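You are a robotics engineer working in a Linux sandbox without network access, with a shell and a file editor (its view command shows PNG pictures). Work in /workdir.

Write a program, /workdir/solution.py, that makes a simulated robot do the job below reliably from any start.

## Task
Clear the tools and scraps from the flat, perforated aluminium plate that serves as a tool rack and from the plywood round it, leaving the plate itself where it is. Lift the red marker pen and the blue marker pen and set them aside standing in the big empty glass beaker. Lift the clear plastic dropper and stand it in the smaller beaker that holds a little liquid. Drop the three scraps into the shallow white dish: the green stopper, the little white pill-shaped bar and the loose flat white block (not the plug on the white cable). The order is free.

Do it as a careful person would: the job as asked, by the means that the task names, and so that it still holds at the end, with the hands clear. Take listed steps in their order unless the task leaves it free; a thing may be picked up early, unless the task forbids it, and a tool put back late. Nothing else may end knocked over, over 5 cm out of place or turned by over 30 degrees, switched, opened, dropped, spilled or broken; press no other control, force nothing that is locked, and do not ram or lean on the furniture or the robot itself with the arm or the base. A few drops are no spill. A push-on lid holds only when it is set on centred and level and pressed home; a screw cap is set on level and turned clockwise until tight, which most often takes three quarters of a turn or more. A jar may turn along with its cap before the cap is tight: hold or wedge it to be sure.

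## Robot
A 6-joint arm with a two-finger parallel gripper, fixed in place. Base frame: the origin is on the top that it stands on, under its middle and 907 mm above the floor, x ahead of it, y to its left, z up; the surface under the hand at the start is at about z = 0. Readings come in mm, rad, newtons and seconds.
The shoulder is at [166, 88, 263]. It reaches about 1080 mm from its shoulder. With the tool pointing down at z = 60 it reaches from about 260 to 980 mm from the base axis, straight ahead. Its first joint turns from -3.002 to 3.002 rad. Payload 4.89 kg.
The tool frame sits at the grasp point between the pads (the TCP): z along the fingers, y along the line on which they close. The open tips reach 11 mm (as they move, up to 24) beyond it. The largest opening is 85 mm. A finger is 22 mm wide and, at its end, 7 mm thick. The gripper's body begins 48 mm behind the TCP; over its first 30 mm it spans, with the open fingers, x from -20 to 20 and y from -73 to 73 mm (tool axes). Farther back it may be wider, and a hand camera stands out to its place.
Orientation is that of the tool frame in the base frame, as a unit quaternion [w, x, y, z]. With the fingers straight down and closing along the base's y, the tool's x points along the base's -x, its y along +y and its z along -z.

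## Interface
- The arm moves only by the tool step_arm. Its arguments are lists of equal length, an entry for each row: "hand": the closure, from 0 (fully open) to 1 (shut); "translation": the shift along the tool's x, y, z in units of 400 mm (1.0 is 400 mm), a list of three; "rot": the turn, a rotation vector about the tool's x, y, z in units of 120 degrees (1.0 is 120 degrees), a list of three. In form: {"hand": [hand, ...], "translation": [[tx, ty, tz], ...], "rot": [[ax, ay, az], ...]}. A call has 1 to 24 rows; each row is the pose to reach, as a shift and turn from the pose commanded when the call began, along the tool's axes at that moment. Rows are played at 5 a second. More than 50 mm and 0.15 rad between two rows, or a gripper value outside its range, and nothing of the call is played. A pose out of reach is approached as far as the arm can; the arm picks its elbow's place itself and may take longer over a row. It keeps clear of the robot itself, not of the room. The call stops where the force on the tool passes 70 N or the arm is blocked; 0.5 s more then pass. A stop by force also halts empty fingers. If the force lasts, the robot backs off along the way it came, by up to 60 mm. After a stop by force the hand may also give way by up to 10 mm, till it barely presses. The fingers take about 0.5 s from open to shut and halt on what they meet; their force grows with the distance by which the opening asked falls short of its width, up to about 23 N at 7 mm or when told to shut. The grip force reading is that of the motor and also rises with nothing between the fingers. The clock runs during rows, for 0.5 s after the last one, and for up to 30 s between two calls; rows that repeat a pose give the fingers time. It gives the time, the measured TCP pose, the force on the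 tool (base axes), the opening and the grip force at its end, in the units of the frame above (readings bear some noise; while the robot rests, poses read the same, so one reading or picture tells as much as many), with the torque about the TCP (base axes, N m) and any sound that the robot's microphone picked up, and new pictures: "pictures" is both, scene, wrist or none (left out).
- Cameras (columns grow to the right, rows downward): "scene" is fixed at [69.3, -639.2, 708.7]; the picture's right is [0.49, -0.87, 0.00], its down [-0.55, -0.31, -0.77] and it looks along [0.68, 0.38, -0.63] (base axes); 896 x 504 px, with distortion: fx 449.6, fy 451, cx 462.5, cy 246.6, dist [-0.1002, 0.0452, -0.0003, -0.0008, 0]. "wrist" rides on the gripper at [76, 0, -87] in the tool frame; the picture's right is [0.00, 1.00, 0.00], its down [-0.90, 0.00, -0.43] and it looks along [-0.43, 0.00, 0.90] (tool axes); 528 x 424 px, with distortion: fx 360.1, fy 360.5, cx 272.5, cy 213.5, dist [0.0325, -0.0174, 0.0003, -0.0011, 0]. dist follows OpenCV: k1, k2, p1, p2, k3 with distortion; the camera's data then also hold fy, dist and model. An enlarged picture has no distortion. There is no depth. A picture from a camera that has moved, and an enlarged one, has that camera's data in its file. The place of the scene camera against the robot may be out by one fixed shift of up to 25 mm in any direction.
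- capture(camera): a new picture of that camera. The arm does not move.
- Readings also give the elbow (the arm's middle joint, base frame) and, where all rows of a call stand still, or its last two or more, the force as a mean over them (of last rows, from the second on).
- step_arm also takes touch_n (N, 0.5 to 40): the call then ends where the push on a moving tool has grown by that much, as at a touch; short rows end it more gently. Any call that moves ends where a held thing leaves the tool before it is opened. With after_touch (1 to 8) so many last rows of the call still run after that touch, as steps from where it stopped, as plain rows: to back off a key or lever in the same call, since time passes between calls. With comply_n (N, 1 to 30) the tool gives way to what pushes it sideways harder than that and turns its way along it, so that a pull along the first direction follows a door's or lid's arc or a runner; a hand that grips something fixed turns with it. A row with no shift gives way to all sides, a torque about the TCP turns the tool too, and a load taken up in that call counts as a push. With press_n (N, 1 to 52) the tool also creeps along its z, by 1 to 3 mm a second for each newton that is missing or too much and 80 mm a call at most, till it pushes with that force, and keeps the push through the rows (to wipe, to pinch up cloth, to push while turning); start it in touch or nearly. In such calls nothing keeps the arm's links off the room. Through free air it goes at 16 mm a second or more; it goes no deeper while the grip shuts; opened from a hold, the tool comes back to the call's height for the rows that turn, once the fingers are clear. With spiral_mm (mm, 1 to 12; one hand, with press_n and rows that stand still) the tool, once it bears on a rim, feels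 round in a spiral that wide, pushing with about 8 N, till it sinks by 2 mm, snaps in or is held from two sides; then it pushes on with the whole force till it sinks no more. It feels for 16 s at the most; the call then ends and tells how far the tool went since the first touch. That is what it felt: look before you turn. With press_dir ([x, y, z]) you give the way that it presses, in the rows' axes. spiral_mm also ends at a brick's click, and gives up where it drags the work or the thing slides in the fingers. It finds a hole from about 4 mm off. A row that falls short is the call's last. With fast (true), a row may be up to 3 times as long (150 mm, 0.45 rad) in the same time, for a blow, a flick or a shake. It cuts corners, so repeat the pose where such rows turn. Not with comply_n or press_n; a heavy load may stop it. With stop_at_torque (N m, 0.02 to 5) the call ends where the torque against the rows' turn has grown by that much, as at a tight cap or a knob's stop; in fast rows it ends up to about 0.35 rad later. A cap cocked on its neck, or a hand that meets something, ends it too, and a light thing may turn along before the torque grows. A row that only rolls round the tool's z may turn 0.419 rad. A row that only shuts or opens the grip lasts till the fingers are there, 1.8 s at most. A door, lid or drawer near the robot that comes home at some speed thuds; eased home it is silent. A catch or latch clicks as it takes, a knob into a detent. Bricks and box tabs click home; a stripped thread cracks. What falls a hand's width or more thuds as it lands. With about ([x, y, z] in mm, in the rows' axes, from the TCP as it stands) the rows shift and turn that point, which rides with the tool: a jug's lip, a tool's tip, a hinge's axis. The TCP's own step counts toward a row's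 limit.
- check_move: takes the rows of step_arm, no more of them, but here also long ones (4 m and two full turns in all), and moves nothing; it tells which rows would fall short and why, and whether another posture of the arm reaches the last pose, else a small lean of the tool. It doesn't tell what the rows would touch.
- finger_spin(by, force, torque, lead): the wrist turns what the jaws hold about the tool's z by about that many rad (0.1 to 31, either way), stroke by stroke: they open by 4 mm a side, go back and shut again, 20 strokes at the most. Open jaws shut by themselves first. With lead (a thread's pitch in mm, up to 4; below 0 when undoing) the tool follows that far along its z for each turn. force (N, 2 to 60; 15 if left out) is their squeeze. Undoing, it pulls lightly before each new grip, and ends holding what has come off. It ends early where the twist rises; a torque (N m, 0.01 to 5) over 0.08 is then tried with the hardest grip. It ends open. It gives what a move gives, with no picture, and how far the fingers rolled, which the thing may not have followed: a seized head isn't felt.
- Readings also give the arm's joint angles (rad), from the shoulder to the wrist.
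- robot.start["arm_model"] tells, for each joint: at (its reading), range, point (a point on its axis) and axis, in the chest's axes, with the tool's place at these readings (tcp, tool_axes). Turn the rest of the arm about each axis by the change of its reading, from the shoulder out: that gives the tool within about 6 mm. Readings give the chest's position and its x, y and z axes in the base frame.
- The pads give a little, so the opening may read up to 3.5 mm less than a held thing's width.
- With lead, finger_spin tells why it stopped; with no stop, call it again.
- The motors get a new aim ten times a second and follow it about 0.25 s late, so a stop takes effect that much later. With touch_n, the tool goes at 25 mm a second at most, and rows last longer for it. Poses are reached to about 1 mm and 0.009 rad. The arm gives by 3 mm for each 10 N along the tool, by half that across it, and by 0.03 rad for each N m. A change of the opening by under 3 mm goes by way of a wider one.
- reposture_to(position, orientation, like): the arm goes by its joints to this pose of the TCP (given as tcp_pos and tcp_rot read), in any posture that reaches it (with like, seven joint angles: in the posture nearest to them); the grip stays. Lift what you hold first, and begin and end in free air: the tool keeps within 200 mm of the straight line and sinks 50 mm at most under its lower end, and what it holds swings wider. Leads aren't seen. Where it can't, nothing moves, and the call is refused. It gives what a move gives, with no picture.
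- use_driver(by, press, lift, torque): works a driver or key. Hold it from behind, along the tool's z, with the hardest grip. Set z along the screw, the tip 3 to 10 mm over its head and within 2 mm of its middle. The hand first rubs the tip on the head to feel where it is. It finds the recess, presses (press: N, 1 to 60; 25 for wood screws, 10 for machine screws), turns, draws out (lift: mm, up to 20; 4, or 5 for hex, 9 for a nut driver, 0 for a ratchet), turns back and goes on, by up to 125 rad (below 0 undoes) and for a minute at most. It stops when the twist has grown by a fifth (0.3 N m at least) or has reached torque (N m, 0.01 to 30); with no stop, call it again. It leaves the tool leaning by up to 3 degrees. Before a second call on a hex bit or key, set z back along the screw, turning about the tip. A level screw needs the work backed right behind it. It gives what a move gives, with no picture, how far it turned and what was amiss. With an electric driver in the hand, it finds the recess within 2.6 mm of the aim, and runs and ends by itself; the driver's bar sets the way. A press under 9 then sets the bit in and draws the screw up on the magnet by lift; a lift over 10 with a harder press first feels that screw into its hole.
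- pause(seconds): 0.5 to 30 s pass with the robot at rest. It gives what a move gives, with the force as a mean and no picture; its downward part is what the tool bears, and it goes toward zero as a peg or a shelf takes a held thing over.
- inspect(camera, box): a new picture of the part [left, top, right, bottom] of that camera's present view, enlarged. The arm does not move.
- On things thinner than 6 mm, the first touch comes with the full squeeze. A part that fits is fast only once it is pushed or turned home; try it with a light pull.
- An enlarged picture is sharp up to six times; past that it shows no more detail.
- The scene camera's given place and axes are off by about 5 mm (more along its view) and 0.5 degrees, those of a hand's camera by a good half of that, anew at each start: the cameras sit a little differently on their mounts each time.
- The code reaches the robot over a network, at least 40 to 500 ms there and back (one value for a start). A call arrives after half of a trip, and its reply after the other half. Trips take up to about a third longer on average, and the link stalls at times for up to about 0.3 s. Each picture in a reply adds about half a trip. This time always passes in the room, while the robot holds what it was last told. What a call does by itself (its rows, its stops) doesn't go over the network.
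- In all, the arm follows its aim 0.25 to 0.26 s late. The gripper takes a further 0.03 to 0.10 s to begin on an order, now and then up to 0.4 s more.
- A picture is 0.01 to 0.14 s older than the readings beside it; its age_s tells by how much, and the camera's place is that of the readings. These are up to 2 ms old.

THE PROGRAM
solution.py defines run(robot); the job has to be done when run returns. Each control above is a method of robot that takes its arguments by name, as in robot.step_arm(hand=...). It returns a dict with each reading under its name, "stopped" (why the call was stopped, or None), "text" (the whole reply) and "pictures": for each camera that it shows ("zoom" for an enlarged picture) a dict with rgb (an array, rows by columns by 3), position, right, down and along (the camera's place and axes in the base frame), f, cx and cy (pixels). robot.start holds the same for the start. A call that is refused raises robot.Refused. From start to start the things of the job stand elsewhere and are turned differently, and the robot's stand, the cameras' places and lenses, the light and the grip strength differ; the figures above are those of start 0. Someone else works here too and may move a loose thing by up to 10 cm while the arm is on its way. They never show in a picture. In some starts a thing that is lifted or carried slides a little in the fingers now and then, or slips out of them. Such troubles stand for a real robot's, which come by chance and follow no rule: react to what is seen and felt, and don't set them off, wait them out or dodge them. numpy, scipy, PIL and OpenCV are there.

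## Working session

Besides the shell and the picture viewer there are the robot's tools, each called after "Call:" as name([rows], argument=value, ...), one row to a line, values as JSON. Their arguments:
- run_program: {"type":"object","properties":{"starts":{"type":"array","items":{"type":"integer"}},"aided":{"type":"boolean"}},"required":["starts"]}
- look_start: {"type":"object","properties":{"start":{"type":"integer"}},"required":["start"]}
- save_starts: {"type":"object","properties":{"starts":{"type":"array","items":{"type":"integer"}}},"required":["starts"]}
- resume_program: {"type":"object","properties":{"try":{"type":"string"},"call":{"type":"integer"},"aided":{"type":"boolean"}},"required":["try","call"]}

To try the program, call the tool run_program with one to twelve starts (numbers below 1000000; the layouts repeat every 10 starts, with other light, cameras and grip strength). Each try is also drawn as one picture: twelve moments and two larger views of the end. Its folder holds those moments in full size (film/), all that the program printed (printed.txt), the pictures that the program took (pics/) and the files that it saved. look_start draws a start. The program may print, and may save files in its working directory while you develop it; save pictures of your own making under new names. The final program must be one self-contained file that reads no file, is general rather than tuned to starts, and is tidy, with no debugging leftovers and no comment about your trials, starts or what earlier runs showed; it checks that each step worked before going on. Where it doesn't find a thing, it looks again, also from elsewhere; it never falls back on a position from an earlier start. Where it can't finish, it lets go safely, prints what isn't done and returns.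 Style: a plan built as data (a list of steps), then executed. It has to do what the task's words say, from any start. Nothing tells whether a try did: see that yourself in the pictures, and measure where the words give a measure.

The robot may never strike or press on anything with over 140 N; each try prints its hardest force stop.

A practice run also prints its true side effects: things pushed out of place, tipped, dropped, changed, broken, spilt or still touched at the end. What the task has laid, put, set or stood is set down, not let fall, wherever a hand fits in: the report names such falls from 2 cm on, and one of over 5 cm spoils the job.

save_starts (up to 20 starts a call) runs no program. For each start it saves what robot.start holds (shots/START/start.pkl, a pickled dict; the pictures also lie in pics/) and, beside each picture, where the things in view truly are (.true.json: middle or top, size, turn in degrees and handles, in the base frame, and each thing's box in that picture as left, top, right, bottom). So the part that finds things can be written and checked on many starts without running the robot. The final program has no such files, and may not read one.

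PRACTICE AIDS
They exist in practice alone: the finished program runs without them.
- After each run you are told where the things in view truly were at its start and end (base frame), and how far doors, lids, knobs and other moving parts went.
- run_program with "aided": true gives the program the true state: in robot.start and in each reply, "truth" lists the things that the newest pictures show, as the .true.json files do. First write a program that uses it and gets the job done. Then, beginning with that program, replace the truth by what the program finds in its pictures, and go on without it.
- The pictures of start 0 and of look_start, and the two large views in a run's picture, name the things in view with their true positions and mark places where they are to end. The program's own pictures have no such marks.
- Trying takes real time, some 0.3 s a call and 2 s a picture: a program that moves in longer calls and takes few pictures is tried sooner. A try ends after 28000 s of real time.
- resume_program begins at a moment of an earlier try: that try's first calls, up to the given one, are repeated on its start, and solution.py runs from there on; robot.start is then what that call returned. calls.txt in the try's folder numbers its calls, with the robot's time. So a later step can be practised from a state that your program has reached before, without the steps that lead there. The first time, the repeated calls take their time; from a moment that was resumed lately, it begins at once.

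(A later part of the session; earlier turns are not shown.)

```bash
cd /workdir/dev; wc -l parts/*; cat build.sh; cat wrapper.py; cat parts/0_head.py parts/1_arm.py
```

```text
   36 parts/0_head.py
  242 parts/1_arm.py
  141 parts/2_vis.py
  268 parts/3_fit.py
  141 parts/4_map.py
  166 parts/5_plan.py
  439 parts/6_job.py
 1433 total
#!/bin/sh
cat /workdir/dev/parts/[0-9]_*.py > /workdir/dev/sol.py
import sys,pickle,time,os,shutil,importlib.util
os.environ['OPENBLAS_NUM_THREADS']='1'
import numpy as np, cv2
cv2.setNumThreads(1)
sys.path.insert(0,'/workdir/dev')
import sol
np.set_printoptions(suppress=True,linewidth=200,legacy='1.25')
class Spy:
    def __init__(s,robot): s.r=robot; s.start=robot.start; s.Refused=robot.Refused; s.log=[('start',{},robot.start)]
    def __getattr__(s,n):
        def f(**k):
            r=getattr(s.r,n)(**k); s.log.append((n,k,r))
            if r.get('stopped') and 'as much as was asked' not in r['stopped']: sol.note('  STOPPED',r['stopped'])
            if n=='step_arm' and 'out of reach' in r['text']: sol.note('  SHORT',[l for l in r['text'].split('\n') if 'out of reach' in l])
            if n=='check_move' and 'would fall' in r['text']: sol.note('  CHECK',r['text'][r['text'].find('('):][:90])
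            return r
        return f
def run(robot):
    import gzip
    spy=Spy(robot); out=open('notes.txt','w'); df=gzip.open('dumps.pkl.gz','wb',compresslevel=1)
    def note(*a):
        t=next((r['clock'] for _,_,r in spy.log[::-1] if 'clock' in r),0)
        print('[%d %.0fs]'%(len(spy.log)-1,t),*[str(x).replace('\n','') for x in a],file=out,flush=True)
    sol.note=note; sol.print=lambda *a:(note('PRINT',*a),print(*a)); sol.dump=lambda *a:pickle.dump((len(spy.log)-1,*a),df)
    try: sol.run(spy)
    finally:
        pickle.dump(spy.log,open('log.pkl','wb')); df.close()
"""Clears the tool rack: the pens and the dropper are stood in their beakers, the scraps laid in the dish.

All things are found with the hand camera, by fitting their shapes to pictures from several sides. The same
pictures give a height map, against which grasps, ways and placings are planned. Lengths are in mm.
"""
from collections import namedtuple
from dataclasses import dataclass, replace
from functools import lru_cache
from itertools import product

import cv2
import numpy as np
from scipy import ndimage
from scipy.spatial.transform import Rotation, Slerp

Step = namedtuple("Step", "action thing place spot", defaults=[None])

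# A spot is given from the dish's middle: away from the robot, and to the left.
PLAN = [
    Step("lay", "stopper", "dish", (-18, -19)),
    Step("lay", "block", "dish", (20, 0)),
    Step("lay", "bar", "dish", (-18, 19)),
    Step("stand", "blue pen", "big beaker"),
    Step("stand", "red pen", "big beaker"),
    Step("stand", "dropper", "small beaker"),
]

# The plan is gone through in rounds; each accepts a grasp up to this cost, so that crowded things wait for their neighbours.
ROUNDS = (4, 12, 20, 30, 30, 30, 30, 30)

# Views of the whole bench: the camera's place, and the place that it looks at.
SURVEY = [((330, -380, 450), (370, -420), 0), ((470, -570, 450), (490, -530), 90), ((620, -420, 430), (670, -380), -90),
          ((700, -320, 380), (780, -260), 150), ((720, -250, 400), (810, -290), 0), ((640, -130, 420), (700, -190), 90),
          ((690, -140, 400), (700, -20), 60), ((560, -170, 410), (600, -50), -30), ((470, -230, 430), (530, -200), -90)]
BENCH, BENCH_MIDDLE = (150, -720, 1040, 0), np.array([560.0, -340.0, 0.0])

RANDOM = np.random.default_rng(0)
UP = np.array([0.0, 0.0, 1.0])
CAMERA_AT = np.array([76.0, 0.0, -87.0])
CAMERA_PITCH = np.arctan2(0.43, 0.903)
WIDEST = 85.0


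class Setback(Exception):
    """A step went wrong in a way that another attempt may mend."""


# ---------------------------------------------------------------- geometry

def norm(v):
    return np.linalg.norm(v, axis=-1)


def dot(a, b):
    return (a * b).sum(-1)


def unit(v):
    return v / np.maximum(norm(v), 1e-9)[..., None]


def heading(angle):
    return np.stack([np.cos(angle), np.sin(angle), np.zeros_like(angle)], -1)


def bearing(v):
    return np.arctan2(v[..., 1], v[..., 0])


def turn(vector):
    return Rotation.from_rotvec(vector).as_matrix()


def frame(x, z):
    return np.stack(np.broadcast_arrays(x, np.cross(z, x), z), -1)


def carried(points, p, R):
    """Points of the tool frame, in the room, for one pose or for many."""
    return points @ np.swapaxes(R, -1, -2) + p[..., None, :]


def circle(radius, z=0.0, first=0.0, last=2 * np.pi, count=12):
    return heading(np.linspace(first, last, count, endpoint=False)) * radius + UP * z


def lattice(*ranges):
    return np.stack(np.meshgrid(*ranges, indexing="ij"), -1).reshape(-1, len(ranges))


def short(value, wanted):
    """By how much a value falls short of what is wanted."""
    return np.maximum(wanted - value, 0)


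def climb(score, start, spread, rounds=9, tries=120):
    """Random search that narrows round its best guesses."""
    best, scatter = np.array(start, float), np.diag(np.square(spread))
    for _ in range(rounds):
        guesses = RANDOM.multivariate_normal(best, scatter, tries, method="eigh", check_valid="ignore")
        guesses[0] = best
        elite = guesses[np.argsort(-score(guesses))[:tries // 8]]
        scatter = 0.25 * scatter + 0.75 * (elite - best).T @ (elite - best) / len(elite)
        best = elite.mean(0)
    finalists = np.array([best, elite[0]])
    values = score(finalists)
    return finalists[values.argmax()], values.max()


def best_within(score, low, high, tries=1500, seeds=3):
    """The best parameters between two bounds: wide sampling, then a climb from the best samples."""
    low, high = np.array(low, float), np.array(high, float)
    guesses = RANDOM.uniform(low, high, (tries, len(low)))

    def bounded(values):
        inside = values.clip(low, high)
        return score(inside) - norm((values - inside) / (high - low))
    results = [climb(bounded, guess, (high - low) / 8, 12) for guess in guesses[np.argsort(-score(guesses))[:seeds]]]
    best, value = max(results, key=lambda result: result[1])
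    return best.clip(low, high), value


# ---------------------------------------------------------------- the arm and its hand

def tip_depth(gap):
    """How far the fingertips reach beyond the TCP at this opening."""
    return np.sqrt(57.5 ** 2 - (gap / 2 - 5.7) ** 2) - 33.0


# One finger as boxes (low corner, high corner), measured from the inner edge of its tip.
FINGER = np.array([[(-11, 0, -38), (11, 7.5, 0)], [(-11, 7.5, -38), (11, 14, -10)],
                   [(-14, 0, -54), (14, 19, -33)], [(-20, -6, -80), (20, 38, -51)]], float)
FINGER_POINTS = np.vstack([lattice(*map(np.linspace, *box, (5, 3, 3))) for box in FINGER])
BODY_POINTS = np.vstack([circle(44, z, count=16) for z in (-60, -80, -105, -135, -170, -205)]
                        + [lattice((58, 82, 106), (-24, 0, 24), (-124, -100, -76))])
JOINT_POINTS = np.vstack([circle(65, -45, count=8), circle(30, -70, count=4)])  # the underside of a wrist joint


def on_fingers(points, gap):
    """Points given on one finger, on both of them in the tool frame, for one opening or for many."""
    shift = np.stack([np.zeros_like(gap), gap / 2, tip_depth(gap)], -1)[..., None, :]
    return np.concatenate([points + shift, (points + shift) * [1, -1, 1]], -2)


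def under_wrist(joints):
    return (joints[..., None, :] + JOINT_POINTS).reshape(len(joints), -1, 3)


def pose_of(reply):
    w, x, y, z = reply["tcp_rot"]
    return np.array(reply["tcp_pos"], float), Rotation.from_quat([x, y, z, w]).as_matrix()


def camera_pose(eye, target, azimuth, lead=np.radians(8)):
    """The tool's pose that puts the camera at eye, with the target a little above the picture's middle."""
    along = unit(target - eye)
    right = unit(np.cross(heading(azimuth), along))
    R = frame(np.cross(right, along), along) @ turn([0, CAMERA_PITCH - lead, 0])
    return eye - R @ CAMERA_AT, R


class Kinematics:
    """The arm with its elbow up, in closed form."""

    TURNING = [0, 1, 3, 4, 5, 6]

    def __init__(self, start):
        model = start["arm_model"]
        point, axis, self.limits = (np.array(model[key])[self.TURNING] for key in ("point", "axis", "range"))
        self.origin = point[0] + start["chest position"]
        self.upper, self.fore = (norm(np.cross(point[i + 1] - point[i], axis[1])) for i in (1, 2))
        self.offset = (point[4] - point[0]) @ axis[1]
        self.wrist = abs((point[5] - point[4]) @ axis[4])
        self.hand = (np.array(model["tcp"]) - point[4]) @ axis[5]

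    def forward(self, joints):
        """The tool's pose, and the places of the three joints of the wrist."""
        out, side = heading(joints[..., 0]), heading(joints[..., 0] + np.pi / 2)
        _, q1, q2, q3, q4, q5 = np.moveaxis(joints[..., None], -2, 0)
        pitch = q1 + q2 - q3
        u = np.cos(pitch) * out - np.sin(pitch) * UP
        z = np.cos(q4) * side - np.sin(q4) * (np.sin(pitch) * out + np.cos(pitch) * UP)
        x = -u * np.cos(q5) - np.cross(z, u) * np.sin(q5)
        reach = self.upper * np.sin(q1) + self.fore * np.sin(q1 + q2)
        rise = self.upper * np.cos(q1) + self.fore * np.cos(q1 + q2)
        wrist = np.stack([self.origin + reach * out + rise * UP, self.offset * side, self.wrist * u], -2).cumsum(-2)
        return wrist[..., -1, :] + self.hand * z, frame(x, z), wrist

    def inverse(self, p, R):
        """The joint angles for poses, and the slack that they leave (below 0: out of reach)."""
        x, z = R[..., 0], R[..., 2]
        centre = p - self.hand * z - self.origin
        radius = norm(centre[..., :2])
        q0 = bearing(centre) - np.arcsin(self.offset / np.maximum(radius, self.offset))
        out, side = heading(q0), heading(q0 + np.pi / 2)
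        q4 = np.arccos(dot(z, side).clip(-1, 1))
        pitch = np.arctan2(-dot(z, out), -z[..., 2])
        u = np.cos(pitch)[..., None] * out - np.sin(pitch)[..., None] * UP
        a, b = dot(centre - self.wrist * u, out), (centre - self.wrist * u)[..., 2]
        bend = (a * a + b * b - self.upper ** 2 - self.fore ** 2) / (2 * self.upper * self.fore)
        q2 = np.arccos(bend.clip(-1, 1))
        q1 = np.arctan2(a, b) - np.arctan2(self.fore * np.sin(q2), self.upper + self.fore * np.cos(q2))
        joints = np.stack([q0, q1, q2, q1 + q2 - pitch, q4, np.arctan2(-dot(x, np.cross(z, u)), -dot(x, u))], -1)
        within = np.minimum(joints - self.limits[:, 0], self.limits[:, 1] - joints).min(-1)
        return joints, np.min([within - 0.08, (radius - self.offset - 110) / 200, 2 * (0.97 - abs(bend)), np.sin(q4) - 0.45], 0)

    def slack(self, p, R):
        return self.inverse(p, R)[1]


class Arm:
    """Moves the tool through poses given in the base frame."""

    def __init__(self, robot):
        self.robot, self.reply, self.kinematics = robot, robot.start, Kinematics(robot.start)
        self.closure = 0.0

    @property
    def pose(self):
        return pose_of(self.reply)

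    @property
    def gap(self):
        return np.float64(self.reply["finger_gap"])

    @property
    def joints(self):
        return np.array(self.reply["joint angles"])[Kinematics.TURNING]

    def rows(self, places, turns, closures):
        """Poses as the robot takes them; turns of over half a circle keep their direction."""
        p, R = self.pose
        vectors = Rotation.from_matrix(R.T @ turns).as_rotvec()
        for before, vector in zip(vectors, vectors[1:]):
            if norm(vector - before) > np.pi:
                vector -= 2 * np.pi * unit(vector)
        return {"hand": [float(closure) for closure in closures], "translation": ((places - p) @ R / 400).tolist(),
                "rot": (vectors / np.radians(120)).tolist()}

    def reaches(self, places, turns):
        """Whether the robot can take the tool through these poses, 24 at the most."""
        try:
            return "would fall short" not in self.robot.check_move(**self.rows(places, turns, [self.closure] * len(places)))["text"]
        except self.robot.Refused:
            return False

    def play(self, places, turns, closures=None, **options):
        """Plays poses row by row. Returns why the arm stopped early, if it did."""
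        closures = [self.closure] * len(places) if closures is None else closures
        for first in range(0, len(places), 24):
            part = slice(first, first + 24)
            try:
                self.reply = self.robot.step_arm(**self.rows(places[part], turns[part], closures[part]), **options)
            except self.robot.Refused as refusal:
                raise Setback(f"a move was refused: {refusal}") from refusal
            if self.reply["stopped"]:
                break
        return self.reply["stopped"]

    def follow(self, places, turns, stride, **options):
        """Follows a finely given path, in rows of at most stride mm."""
        angles = Rotation.from_matrix(np.swapaxes(turns[:-1], 1, 2) @ turns[1:]).magnitude()
        effort = np.append(0, np.cumsum(np.maximum(norm(np.diff(places, axis=0)) / stride, angles / 0.12) + 1e-9))
        marks = np.linspace(0, effort[-1], int(np.ceil(effort[-1])) + 1)[1:]
        marks = np.append(marks, marks[-1])
        rows = np.column_stack([np.interp(marks, effort, column) for column in places.T])
        return self.play(rows, Slerp(effort, Rotation.from_matrix(turns))(marks).as_matrix(), **options)

    def line(self, p, R, stride=25.0, **options):
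        """Goes straight to a place, or through several."""
        places = np.vstack([self.pose[0], p])
        return self.follow(places, np.array([self.pose[1]] + [R] * (len(places) - 1)), stride, **options)

    def grip(self, *gaps):
        """Takes the fingers through these openings, with the tool at rest."""
        closures = [min(max(1 - gap / WIDEST, 0), 1) for gap in gaps + gaps[-1:]]
        self.closure = closures[-1]
        self.play(*(np.array([part] * len(closures)) for part in self.pose), closures)
```

```bash
cd /workdir/dev; cat parts/2_vis.py parts/3_fit.py
```

```text
# ---------------------------------------------------------------- pictures

def blur(image, sigma):
    return cv2.GaussianBlur(image, (0, 0), sigma)


def disc(radius):
    size = 2 * int(round(radius)) + 1
    return cv2.getStructuringElement(cv2.MORPH_ELLIPSE, (size, size))


def ramp(value, low, high):
    return np.clip((value - low) / (high - low), 0, 1).astype(np.float32)


def lookup(image, pixels):
    """The image's values at these pixels; zero outside it."""
    count = pixels.size // 2
    flat = np.zeros((-(-count // 1024), 1024, 2), np.float32)
    flat.reshape(-1, 2)[:count] = pixels.reshape(-1, 2)
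    values = cv2.remap(image, flat, None, cv2.INTER_LINEAR)
    return values.reshape(-1, *image.shape[2:])[:count].reshape(pixels.shape[:-1] + image.shape[2:])


# Kinds of evidence, from a shot's brightness, yellowness and redness as against the plywood's.
LAYERS = {
    "wood": lambda s: ramp(s.yellow, -0.17, -0.09) * ramp(s.yellow, 0.35, 0.25) * ramp(s.red, -0.15, -0.08) * ramp(s.red, 0.3, 0.15),
    "red": lambda s: ramp(s.red - 0.3 * s.yellow, 0.15, 0.6),
    "blue": lambda s: ramp(s.yellow, -0.42, -0.8),
    "faint red": lambda s: ramp(s.red - 0.3 * s.yellow, 0.05, 0.4),
    "faint blue": lambda s: ramp(s.yellow, -0.15, -0.45) + ramp(s.yellow, -0.45, -0.9),
    "green": lambda s: ramp(s.red - 0.4 * s.yellow, -0.2, -0.65) * ramp(s.yellow, -0.3, -0.1),
    "white": lambda s: ramp(s.yellow, -0.14, -0.23) * ramp(s.yellow, -0.62, -0.48) * ramp(s.light, -0.3, 0.05),
    "bright": lambda s: (s.light - 0.8 * np.clip(s.yellow, -0.33, 0.1)) / 0.35,
    "grey": lambda s: np.clip(-s.yellow, -0.08, 0.24) / 0.13,
    "veil": lambda s: ramp(s.yellow, -0.06, -0.13) * ramp(s.yellow, -0.3, -0.24) * ramp(s.light, 0.25, 0.08) * ramp(s.light, -0.6, -0.35),
    "line": lambda s: ramp(cv2.morphologyEx(s.light, cv2.MORPH_BLACKHAT, disc(4)), 0.04, 0.35),
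    "near line": lambda s: blur(cv2.dilate(s.layer("line")[..., 0], disc(1)), 0.8),
}


class Shot:
    """One undistorted picture of the hand camera, with its colours measured against the plywood's."""

    def __init__(self, reply, error, timber=None, masked=True):
        self.reply, picture = reply, reply["pictures"]["wrist"]
        self.K = np.array([[picture["f"], 0, picture["cx"]], [0, picture["fy"], picture["cy"]], [0, 0, 1]])
        size = picture["rgb"].shape[1::-1]
        maps = cv2.initUndistortRectifyMap(self.K, np.array(picture["dist"]), None, self.K, size, cv2.CV_32FC1)
        rgb = cv2.remap(picture["rgb"], *maps, cv2.INTER_CUBIC, borderMode=cv2.BORDER_REPLICATE).astype(np.float32)
        axes = np.column_stack([picture["right"], picture["down"], picture["along"]])
        self.given = np.array(picture["position"]), Rotation.from_matrix(axes).as_matrix()
        self.hand, self.gap = pose_of(reply), np.float64(reply["finger_gap"])
        self.mount(error)
        self.open = self.past_fingers(rgb.shape[:2], 2 if error.any() else 15)
        r, g, b = np.log(blur(rgb, 0.6) + 6).transpose(2, 0, 1)
        tone = np.dstack([(r + g + b) / 3, (r + g) / 2 - b, r - g])
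        usual, leeway = ([4.9, 0.45, 0.17], [0.7, 0.25, 0.13]) if timber is None else (timber, [0.6, 0.13, 0.06])
        plywood = (abs(tone - usual) < leeway).all(2) & (self.open > 0)
        self.timber = np.median(tone[plywood], 0) if plywood.mean() > 0.04 else np.array(usual)
        self.light, self.yellow, self.red = np.float32(tone - self.timber).transpose(2, 0, 1).copy()
        if not masked:
            self.open[:] = 1

    def mount(self, error):
        """Sets the camera's true place, from the error of its mounting (a shift and a turn)."""
        self.eye = self.given[0] + self.given[1] @ error[:3]
        self.axes = self.given[1] @ turn(error[3:])

    def past_fingers(self, size, margin):
        mask = np.ones(size, np.float32)
        for box in FINGER:
            corners = self.project(carried(on_fingers(lattice(*box.T), self.gap), *self.hand))
            for part in np.split(np.int32(corners.clip(-3000, 3000)), 2):
                cv2.fillConvexPoly(mask, cv2.convexHull(part), 0)
        return cv2.erode(mask, disc(margin), borderValue=0)

    def project(self, points):
        local = (points - self.eye) @ (self.axes @ self.K.T)
        return local[..., :2] / np.maximum(local[..., 2:], 1.0)

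    def on_level(self, pixels, z):
        """Where the rays through these pixels reach the height z."""
        flat = (np.asarray(pixels, float) - self.K[:2, 2]) / np.diag(self.K)[:2]
        rays = flat @ self.axes[:, :2].T + self.axes[:, 2]
        return self.eye + rays * ((z - self.eye[2]) / np.minimum(rays[..., 2], -1e-3))[..., None]

    @lru_cache(maxsize=32)
    def layer(self, name):
        """The named kind of evidence, paired with the mask of what is in view."""
        return np.dstack([np.float32(LAYERS[name](self)), self.open])

    def sample(self, name, points):
        return lookup(self.layer(name), self.project(points))


def wood_grain(shot, sigma):
    """The plywood's grain at one scale, its slopes, and where it is valid."""
    mask = cv2.erode(np.float32(shot.layer("wood").min(2) > 0.5), disc(3), borderValue=0)
    fine, coarse = (blur(shot.light * mask, s) / (blur(mask, s) + 1e-4) for s in (sigma, 2.5 * sigma))
    return np.dstack([fine - coarse, *np.gradient(fine - coarse)[::-1], cv2.erode(mask, disc(sigma + 1), borderValue=0)])


def grain_at(shot, grain, points, error):
    """The grain that a shot shows at these points, and how it changes with each part of the mounting error."""
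    shot.mount(error)
    pixels = shot.project(points)
    found = lookup(grain, pixels)
    rows = [found[:, 0]]
    for nudge in np.diag([0.1] * 3 + [2e-4] * 3):
        shot.mount(error + nudge)
        rows.append(dot(shot.project(points) - pixels, found[:, 1:3]) / nudge.sum())
    return np.array(rows, np.float32)


def align_grain(shots, error, sigma):
    """Improves the mounting error, so that the shots agree better on the grain at one scale."""
    prior = np.diag(1 / np.array([1.8, 1.8, 5.0, 0.004, 0.004, 0.004]) ** 2)
    grid, grains = lattice(np.arange(150, 1000, 2.5), np.arange(-750, 0, 2.5), [0.0]), [wood_grain(shot, sigma) for shot in shots]
    seen = [np.flatnonzero(lookup(grain, shot.project(grid))[:, 3] > 0.99) for shot, grain in zip(shots, grains)]
    count = np.bincount(np.concatenate(seen), minlength=len(grid))
    seen = [cells[count[cells] > 1] for cells in seen]
    index = np.concatenate(seen)
    for _ in range(6):
        table = np.hstack([grain_at(shot, grain, grid[cells], error) for shot, grain, cells in zip(shots, grains, seen) if len(cells)])
        for row in table:
            row -= np.bincount(index, row)[index] / count[index]
        misfit, slopes = table[0], table[1:]
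        weighted = slopes / ((1.5 * np.median(abs(misfit))) ** 2 + misfit ** 2 / 4) / (20 * sigma ** 2)
        error = error - np.linalg.solve(weighted @ slopes.T + prior, weighted @ misfit + prior @ error)
    return error


def calibrate(shots):
    """The camera's mounting error that makes all shots agree on the grain of the bench's top."""
    error = np.zeros(6)
    for sigma in (5.0, 3.0, 1.8, 1.0):
        error = align_grain(shots, error, sigma)
    return error


# ---------------------------------------------------------------- shapes, and finding them

Clue = namedtuple("Clue", "layer points normals weight drop")
# Where a thing may be gripped; for a rod also the end that it is to stand on, and how far the fingers slant toward that end.
Hold = namedtuple("Hold", "first last width crosswise foot cost rake", defaults=[0, 0.0, 0.0])


def patch(layer, along, across=(0,), z=0.0, weight=1.0):
    """Places where the layer has to be high."""
    return Clue(layer, lattice(along, across, [z]), None, weight, 0.0)


def edge(layer, points, normals, weight=1.0, drop=0.0):
    """Places on an outline, where the layer has to fall toward the outside; lower by drop on sides that face the camera."""
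    points = np.array(points, float)
    return Clue(layer, points, np.broadcast_to(np.array(normals, float), points.shape), weight, drop)


def flanks(layer, along, radius, z=0.0, weight=1.0, drop=0.0):
    along, radius = np.broadcast_arrays(along, radius)
    return [edge(layer, [(u, side * r, z) for u, r in zip(along, radius)], (0, side, 0), weight, drop) for side in (1, -1)]


def butt(layer, at, across, z=0.0, weight=1.0, drop=0.0):
    return edge(layer, [(at, v, z) for v in across], (np.sign(at), 0, 0), weight, drop)


@dataclass
class Shape:
    """A thing in its own frame: x along it, z up or, if it is round, toward the camera."""
    size: tuple
    clues: list
    least: float            # the score from which it counts as seen
    levels: tuple           # the heights at which its middle is sought
    headings: tuple = (0,)  # the turns at which it is sought, in degrees
    key: tuple = None       # its most telling layer, with the place along it and the radius of a spot of that
    profile: tuple = None   # if it is round: places along it, and its radius there
    holds: tuple = ()
    held: list = None       # a rod's clues when it is in the hand
    standing: list = None   # and when it stands in a beaker
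    least_placed: float = 0.47  # the score from which it counts as seen in its vessel

    @property
    def lies(self):
        return len(self.levels) > 1

    @property
    def long(self):
        return self.lies and self.size[0] > 100


def pen_shape(colour):
    """The cap lies toward -x."""
    paint = [patch(colour, (-60, -50, -40, -28), (-4, 4), 7.5), patch(colour, (63,), (-4, 0, 4), 7),
             *flanks(colour, (-60, -50, -40, -30, -24), 8.7, weight=0.5), *flanks(colour, (62, 65), 8.0, weight=0.5),
             butt(colour, -67.5, (-3, 0, 3), 7, 0.5, 14), butt(colour, 67.5, (-3, 0, 3), 7.3, 0.5, 14.6),
             edge(colour, [(-20.8, v, 8.2) for v in (-3, 0, 3)], (1, 0, 0), 0.5),
             edge(colour, [(59.2, v, 7.8) for v in (-3, 0, 3)], (-1, 0, 0), 0.5)]
    barrel = [patch("white", (-12, 0, 8, 36, 44, 54), (-3, 3), 7), *flanks("bright", (-12, 0, 12, 24, 36, 48), 7.8, weight=0.25)]
    return Shape((135, 17.5, 17.5), paint + barrel, 0.55, (9, 21), range(0, 360, 5), (colour, -44, 4),
                 ((-67.5, -21, -20, 67.5), (9, 9, 8.3, 8.3)),
                 (Hold(-54, -30, 18.5, False, 1, 0.5, 0.28), Hold(30, 54, 16.6, False, -1, 0.0, 0.28)),
                 [clue._replace(layer="faint " + colour) for clue in paint if clue.normals is not None], paint, 0.12)


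def dropper_shape():
    """The bulb lies toward -x."""
    profile = (-77.5, -70, -38, -28, 35, 77.5), (3, 6.4, 6.4, 3.6, 3.6, 1.8)

    def sides(*along):
        return flanks("grey", along, np.interp(along, *profile), weight=0.6)
    bulb = [*sides(-68, -60, -52, -44, -39), butt("grey", -76, (-1, 1), weight=0.6)]
    stem = sides(-26, -18, -8, 4, 16, 28, 42, 56, 68)
    veils = [patch("veil", (-68, -60, -52, -44), (-3.5, 3.5)), patch("veil", (-25, -12, 0, 12, 25, 40, 55))]
    return Shape((155, 12.7, 12.7), bulb + stem + veils, 0.58, (7, 17), np.arange(0, 360, 2.5), ("veil", -55, 2.5), profile,
                 (Hold(-63, -45, 12.7, False, 1, 0.0, 0.38),),
                 [*sides(0, 12, 24, 36), *sides(48, 58, 67, 75), butt("grey", 77.5, (-0.5, 0.5), 1.5),
                  butt("grey", -73, (-1, 1), 5.5, 0.4, 11)], bulb + sides(-26, -18, -8, 4), 0.4)


def bar_shape():
    clues = [patch("white", (-8, -4, 4, 8), (-1.5, 1.5)), *flanks("bright", (-7, -3.5, 0, 3.5, 7), 4.0),
             butt("bright", -12.2, (-1.2, 0, 1.2)), butt("bright", 12.2, (-1.2, 0, 1.2))]
    return Shape((25, 8.5, 8.5), clues, 0.76, (4.3, 16.3), range(0, 180, 15), ("white", 0, 1.5),
                 ((-12.5, 12.5), (4.3, 4.3)), (Hold(-10, 10, 8.5, False), Hold(-7, 7, 25, True, cost=5.0)))


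def box_shape(inside, outline, length, width, height, drop, least):
    """The outline shows a little under the top, as the edges are rounded."""
    along, across, top = np.linspace(-0.36, 0.36, 5) * length, np.linspace(-0.28, 0.28, 3) * width, height / 2 - 1.8
    clues = [patch(inside, along, across, top), *flanks(outline, along, width / 2, top, drop=drop),
             butt(outline, -length / 2, across, top, drop=drop), butt(outline, length / 2, across, top, drop=drop)]
    holds = Hold(-0.4 * length, 0.4 * length, width, False), Hold(-0.3 * width, 0.3 * width, length, True, cost=1.0)
    return Shape((length, width, height), clues, least, (height / 2, height / 2 + 12), range(0, 180, 12),
                 (inside, 0, width / 2 - 3.5), None, holds)


def dish_shape():
    arcs = [circle(66.5, 9.5, a, a + np.pi / 2, 8) for a in np.arange(4) * np.pi / 2]
    clues = [Clue("white", np.vstack([circle(30), circle(52)]), None, 2, 0.0)]
    clues += [edge("bright", arc, unit(arc * [1, 1, 0])) for arc in arcs]
    return Shape((135, 135, 19), clues, 0.5, (9.5,), key=("white", 0, 45))


def beaker_shape(radius, height):
    top = height / 2
    arcs = [circle(radius - 1, top - 1, a, a + np.pi / 2, 9) for a in np.arange(4) * np.pi / 2]
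    clues = [Clue("near line", arc, None, 0.5, 0.0) for arc in arcs] + [Clue("line", np.vstack(arcs), None, 1, 0.0)]
    clues += [Clue("wood", circle(radius + 12, -top, count=16), None, 1, 0.0),
              Clue("wood", circle(radius + 7, top, count=16), None, 0.5, 0.0)]
    return Shape((2 * radius, 2 * radius, height), clues, 0.5, (top,))


SHAPES = {
    "dish": dish_shape(),
    "big beaker": beaker_shape(35.3, 95),
    "small beaker": beaker_shape(28, 73),
    "red pen": pen_shape("red"),
    "blue pen": pen_shape("blue"),
    "dropper": dropper_shape(),
    "stopper": box_shape("green", "green", 23, 13, 19, 11, 0.3),
    "block": box_shape("white", "bright", 40, 20, 8, 0, 0.65),
    "bar": bar_shape(),
}


@dataclass
class Thing:
    name: str
    centre: np.ndarray
    axis: np.ndarray
    score: float = 0.0
    sharp: float = 1.0

    @property
    def shape(self):
        return SHAPES[self.name]

    @property
    def pose(self):
        return np.append(self.centre, self.axis)

    @property
    def merit(self):
        return self.score * np.sqrt(self.sharp)

    @property
    def seen(self):
        return self.merit >= self.shape.least

    def moved(self, p, R):
        return replace(self, centre=p + R @ self.centre, axis=R @ self.axis)


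def laid_out(shape, clue, poses, shot):
    """The clue's points and outward normals in the room, for each pose (middle and long axis), as a shot sees them."""
    centre, axis = poses[:, :3], unit(poses[:, 3:6])
    across = unit(np.cross(shot.eye - centre if shape.profile else UP, axis))
    axes = np.stack([axis, across, np.cross(axis, across)], 1)
    points = centre[:, None] + clue.points @ axes
    if clue.normals is None:
        return points, None
    normals, ray = clue.normals @ axes, unit(shot.eye - centre)[:, None]
    if clue.drop:
        points -= clue.drop * axes[:, 2:] * (dot(shot.eye - points, normals) > 0)[..., None]
    return points, unit(normals - ray * dot(normals, ray)[..., None]) if shape.long else normals


def agreement(shape, poses, shots, spans=(1.2, 3.0), unseen=0.35):
    """How well the shots bear out each pose of a shape, from 0 to 1. What is out of view scores as unseen."""
    parts = []
    for clue in shape.clues:
        total, count = 0.2 * unseen, 0.2
        for shot in shots:
            points, normals = laid_out(shape, clue, poses, shot)
            if normals is None:
                value, seen = np.moveaxis(shot.sample(clue.layer, points), -1, 0)
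            else:
                value, seen = 0, 1
                for span in spans:
                    inner, outer = (shot.sample(clue.layer, points + normals * s) for s in (-span, span))
                    value = value + np.tanh(1.5 * (inner[..., 0] - outer[..., 0])) / len(spans)
                    seen = np.minimum(seen, np.minimum(inner[..., 1], outer[..., 1]))
            total, count = total + value * (seen > 0.99), count + (seen > 0.99)
        parts.append((total / count).mean(1).clip(0.04, None))
    return np.exp(np.average(np.log(parts), 0, [clue.weight for clue in shape.clues]))


def trace_edges(shape, pose, shots, slack):
    """Fits the outline to the sharpest edges near it. Returns the pose and the share of the outline that lies on edges."""
    start, slack = np.append(pose, 0.0), np.append(np.maximum(slack, 1e-4), 0.25)
    state, steps = start, np.arange(-3, 3.1, 0.25)
    outline = [(shot, clue) for clue in shape.clues if clue.normals is not None for shot in shots]
    for window in (2.5, 1.5, 1.0):
        marks, weights, shares = [], [], []
        for shot, clue in outline:
            points, normals = (part[0] for part in laid_out(shape, clue, state[None], shot))
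            profile = shot.sample(clue.layer, points[:, None] + normals[:, None] * steps[:, None])
            fall = (profile[:, :-4, 0] - profile[:, 4:, 0]).clip(0)
            peak = steps[2:-2][(fall * np.exp(-0.5 * (steps[2:-2] / window) ** 2)).argmax(1)]
            near = fall ** 3 * (abs(steps[2:-2] - peak[:, None]) < 1.1) + 1e-9
            way = shot.project(points + normals) - shot.project(points)
            marks.append((shot.project(points + normals * (near @ steps[2:-2] / near.sum(1))[:, None]),
                          way / (dot(way, way)[:, None] + 1e-6)))
            seen = profile[..., 1].min(1) > 0.99
            weights.append(ramp(np.cbrt(near.max(1)), 0.08, 0.25) * seen)
            shares.append(seen / len(seen))
        weights, shares = np.concatenate(weights), np.concatenate(shares)
        for _ in range(4):
            states = state + np.vstack([np.zeros(7), np.diag(slack * 0.01)])
            misfits = states[:, 6:] + np.hstack([dot(shot.project(laid_out(shape, clue, states, shot)[0]) - pixel, way)
                                                 for (shot, clue), (pixel, way) in zip(outline, marks)])
            slopes = (misfits[1:] - misfits[0]) / 0.01
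            weighted = slopes * weights / (0.4 ** 2 + misfits[0] ** 2) / 3
            state = state - slack * np.linalg.solve(weighted @ slopes.T + np.eye(7), weighted @ misfits[0] + (state - start) / slack)
    on_edge = weights * np.exp(-0.5 * ((misfits[0] - state[6]) / 0.6) ** 2)
    return state[:6], on_edge @ shares / (shares.sum() + 1e-9)


def refine(thing, shots, reach=3.0, rise=True):
    """The thing's best fit near its present pose; without rise it keeps its height."""
    shape = thing.shape
    swing = 1.75 * reach / shape.size[0] * shape.lies
    spread = np.array([reach, reach, 3.0 * rise * shape.lies, swing, swing, 0.06 * rise * shape.long])
    (pose, score), sharp = climb(lambda poses: agreement(shape, poses, shots), thing.pose, spread), 1.0
    if shape.lies and score > 0.3:
        pose, sharp = trace_edges(shape, pose, shots, 2 * spread)
        pose[2] += min(short(pose[2], shape.size[2] / 2), 1.5) * (not shape.long)
    return Thing(thing.name, pose[:3], unit(pose[3:]), score, sharp)


def likely_places(shape, shots, grid):
    """The places of a grid at which the shape's key spot, or a beaker's rim, shows best."""
    def share(layer, ring):
        found = sum(np.cumprod(shot.sample(layer, grid[:, None] + ring)[..., ::-1], -1) for shot in shots).sum(1)
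        return found[:, 1] / (found[:, 0] + 0.4 * len(ring))
    if shape.key is None:
        rim = circle(shape.size[0] / 2 - 1, shape.size[2] / 2 - 1, count=10)
        return grid[np.argsort(-share("near line", rim) * share("wood", rim * [1.4, 1.4, -1]))[:3000]]
    layer, _, radius = shape.key
    top = 0 if shape.profile else shape.size[2] / 2
    grid = grid[share(layer, circle(0, top, count=1)) > 0.15]
    if not len(grid):
        return grid
    around = max(1.2 * shape.size[1], 12) if shape.lies else 0.6 * shape.size[1]
    merit = share(layer, circle(radius, top, count=8)) - 0.7 * share(layer, circle(around, top))
    return grid[np.argsort(-merit)[:30000 // len(shape.headings)]]


def search(name, shots, area, allowed):
    """The best fits of the named thing within an area (x0, y0, x1, y1), best first."""
    shape = SHAPES[name]
    pitch = 2.5 if shape.size[1] < 100 else 5.0
    grid = lattice(np.arange(area[0], area[2], pitch), np.arange(area[1], area[3], pitch), shape.levels)
    places = likely_places(shape, shots, grid[allowed(grid)])
    if not len(places):
        return []
    axes = np.tile(heading(np.radians(shape.headings)), (len(places), 1))
    poses = np.hstack([np.repeat(places, len(shape.headings), 0) - (shape.key[1] if shape.key else 0) * axes, axes])
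    scores = np.concatenate([agreement(shape, part, shots, (3.5,)) for part in np.array_split(poses, len(poses) // 3000 + 1)])
    fits = []
    while len(fits) < 4 and scores.max() > 0.15:
        best = poses[scores.argmax()]
        fits.append(refine(Thing(name, best[:3], best[3:]), shots))
        scores[norm(poses[:, :2] - best[:2]) < 15] = 0
    return sorted(fits, key=lambda thing: -thing.merit)
```

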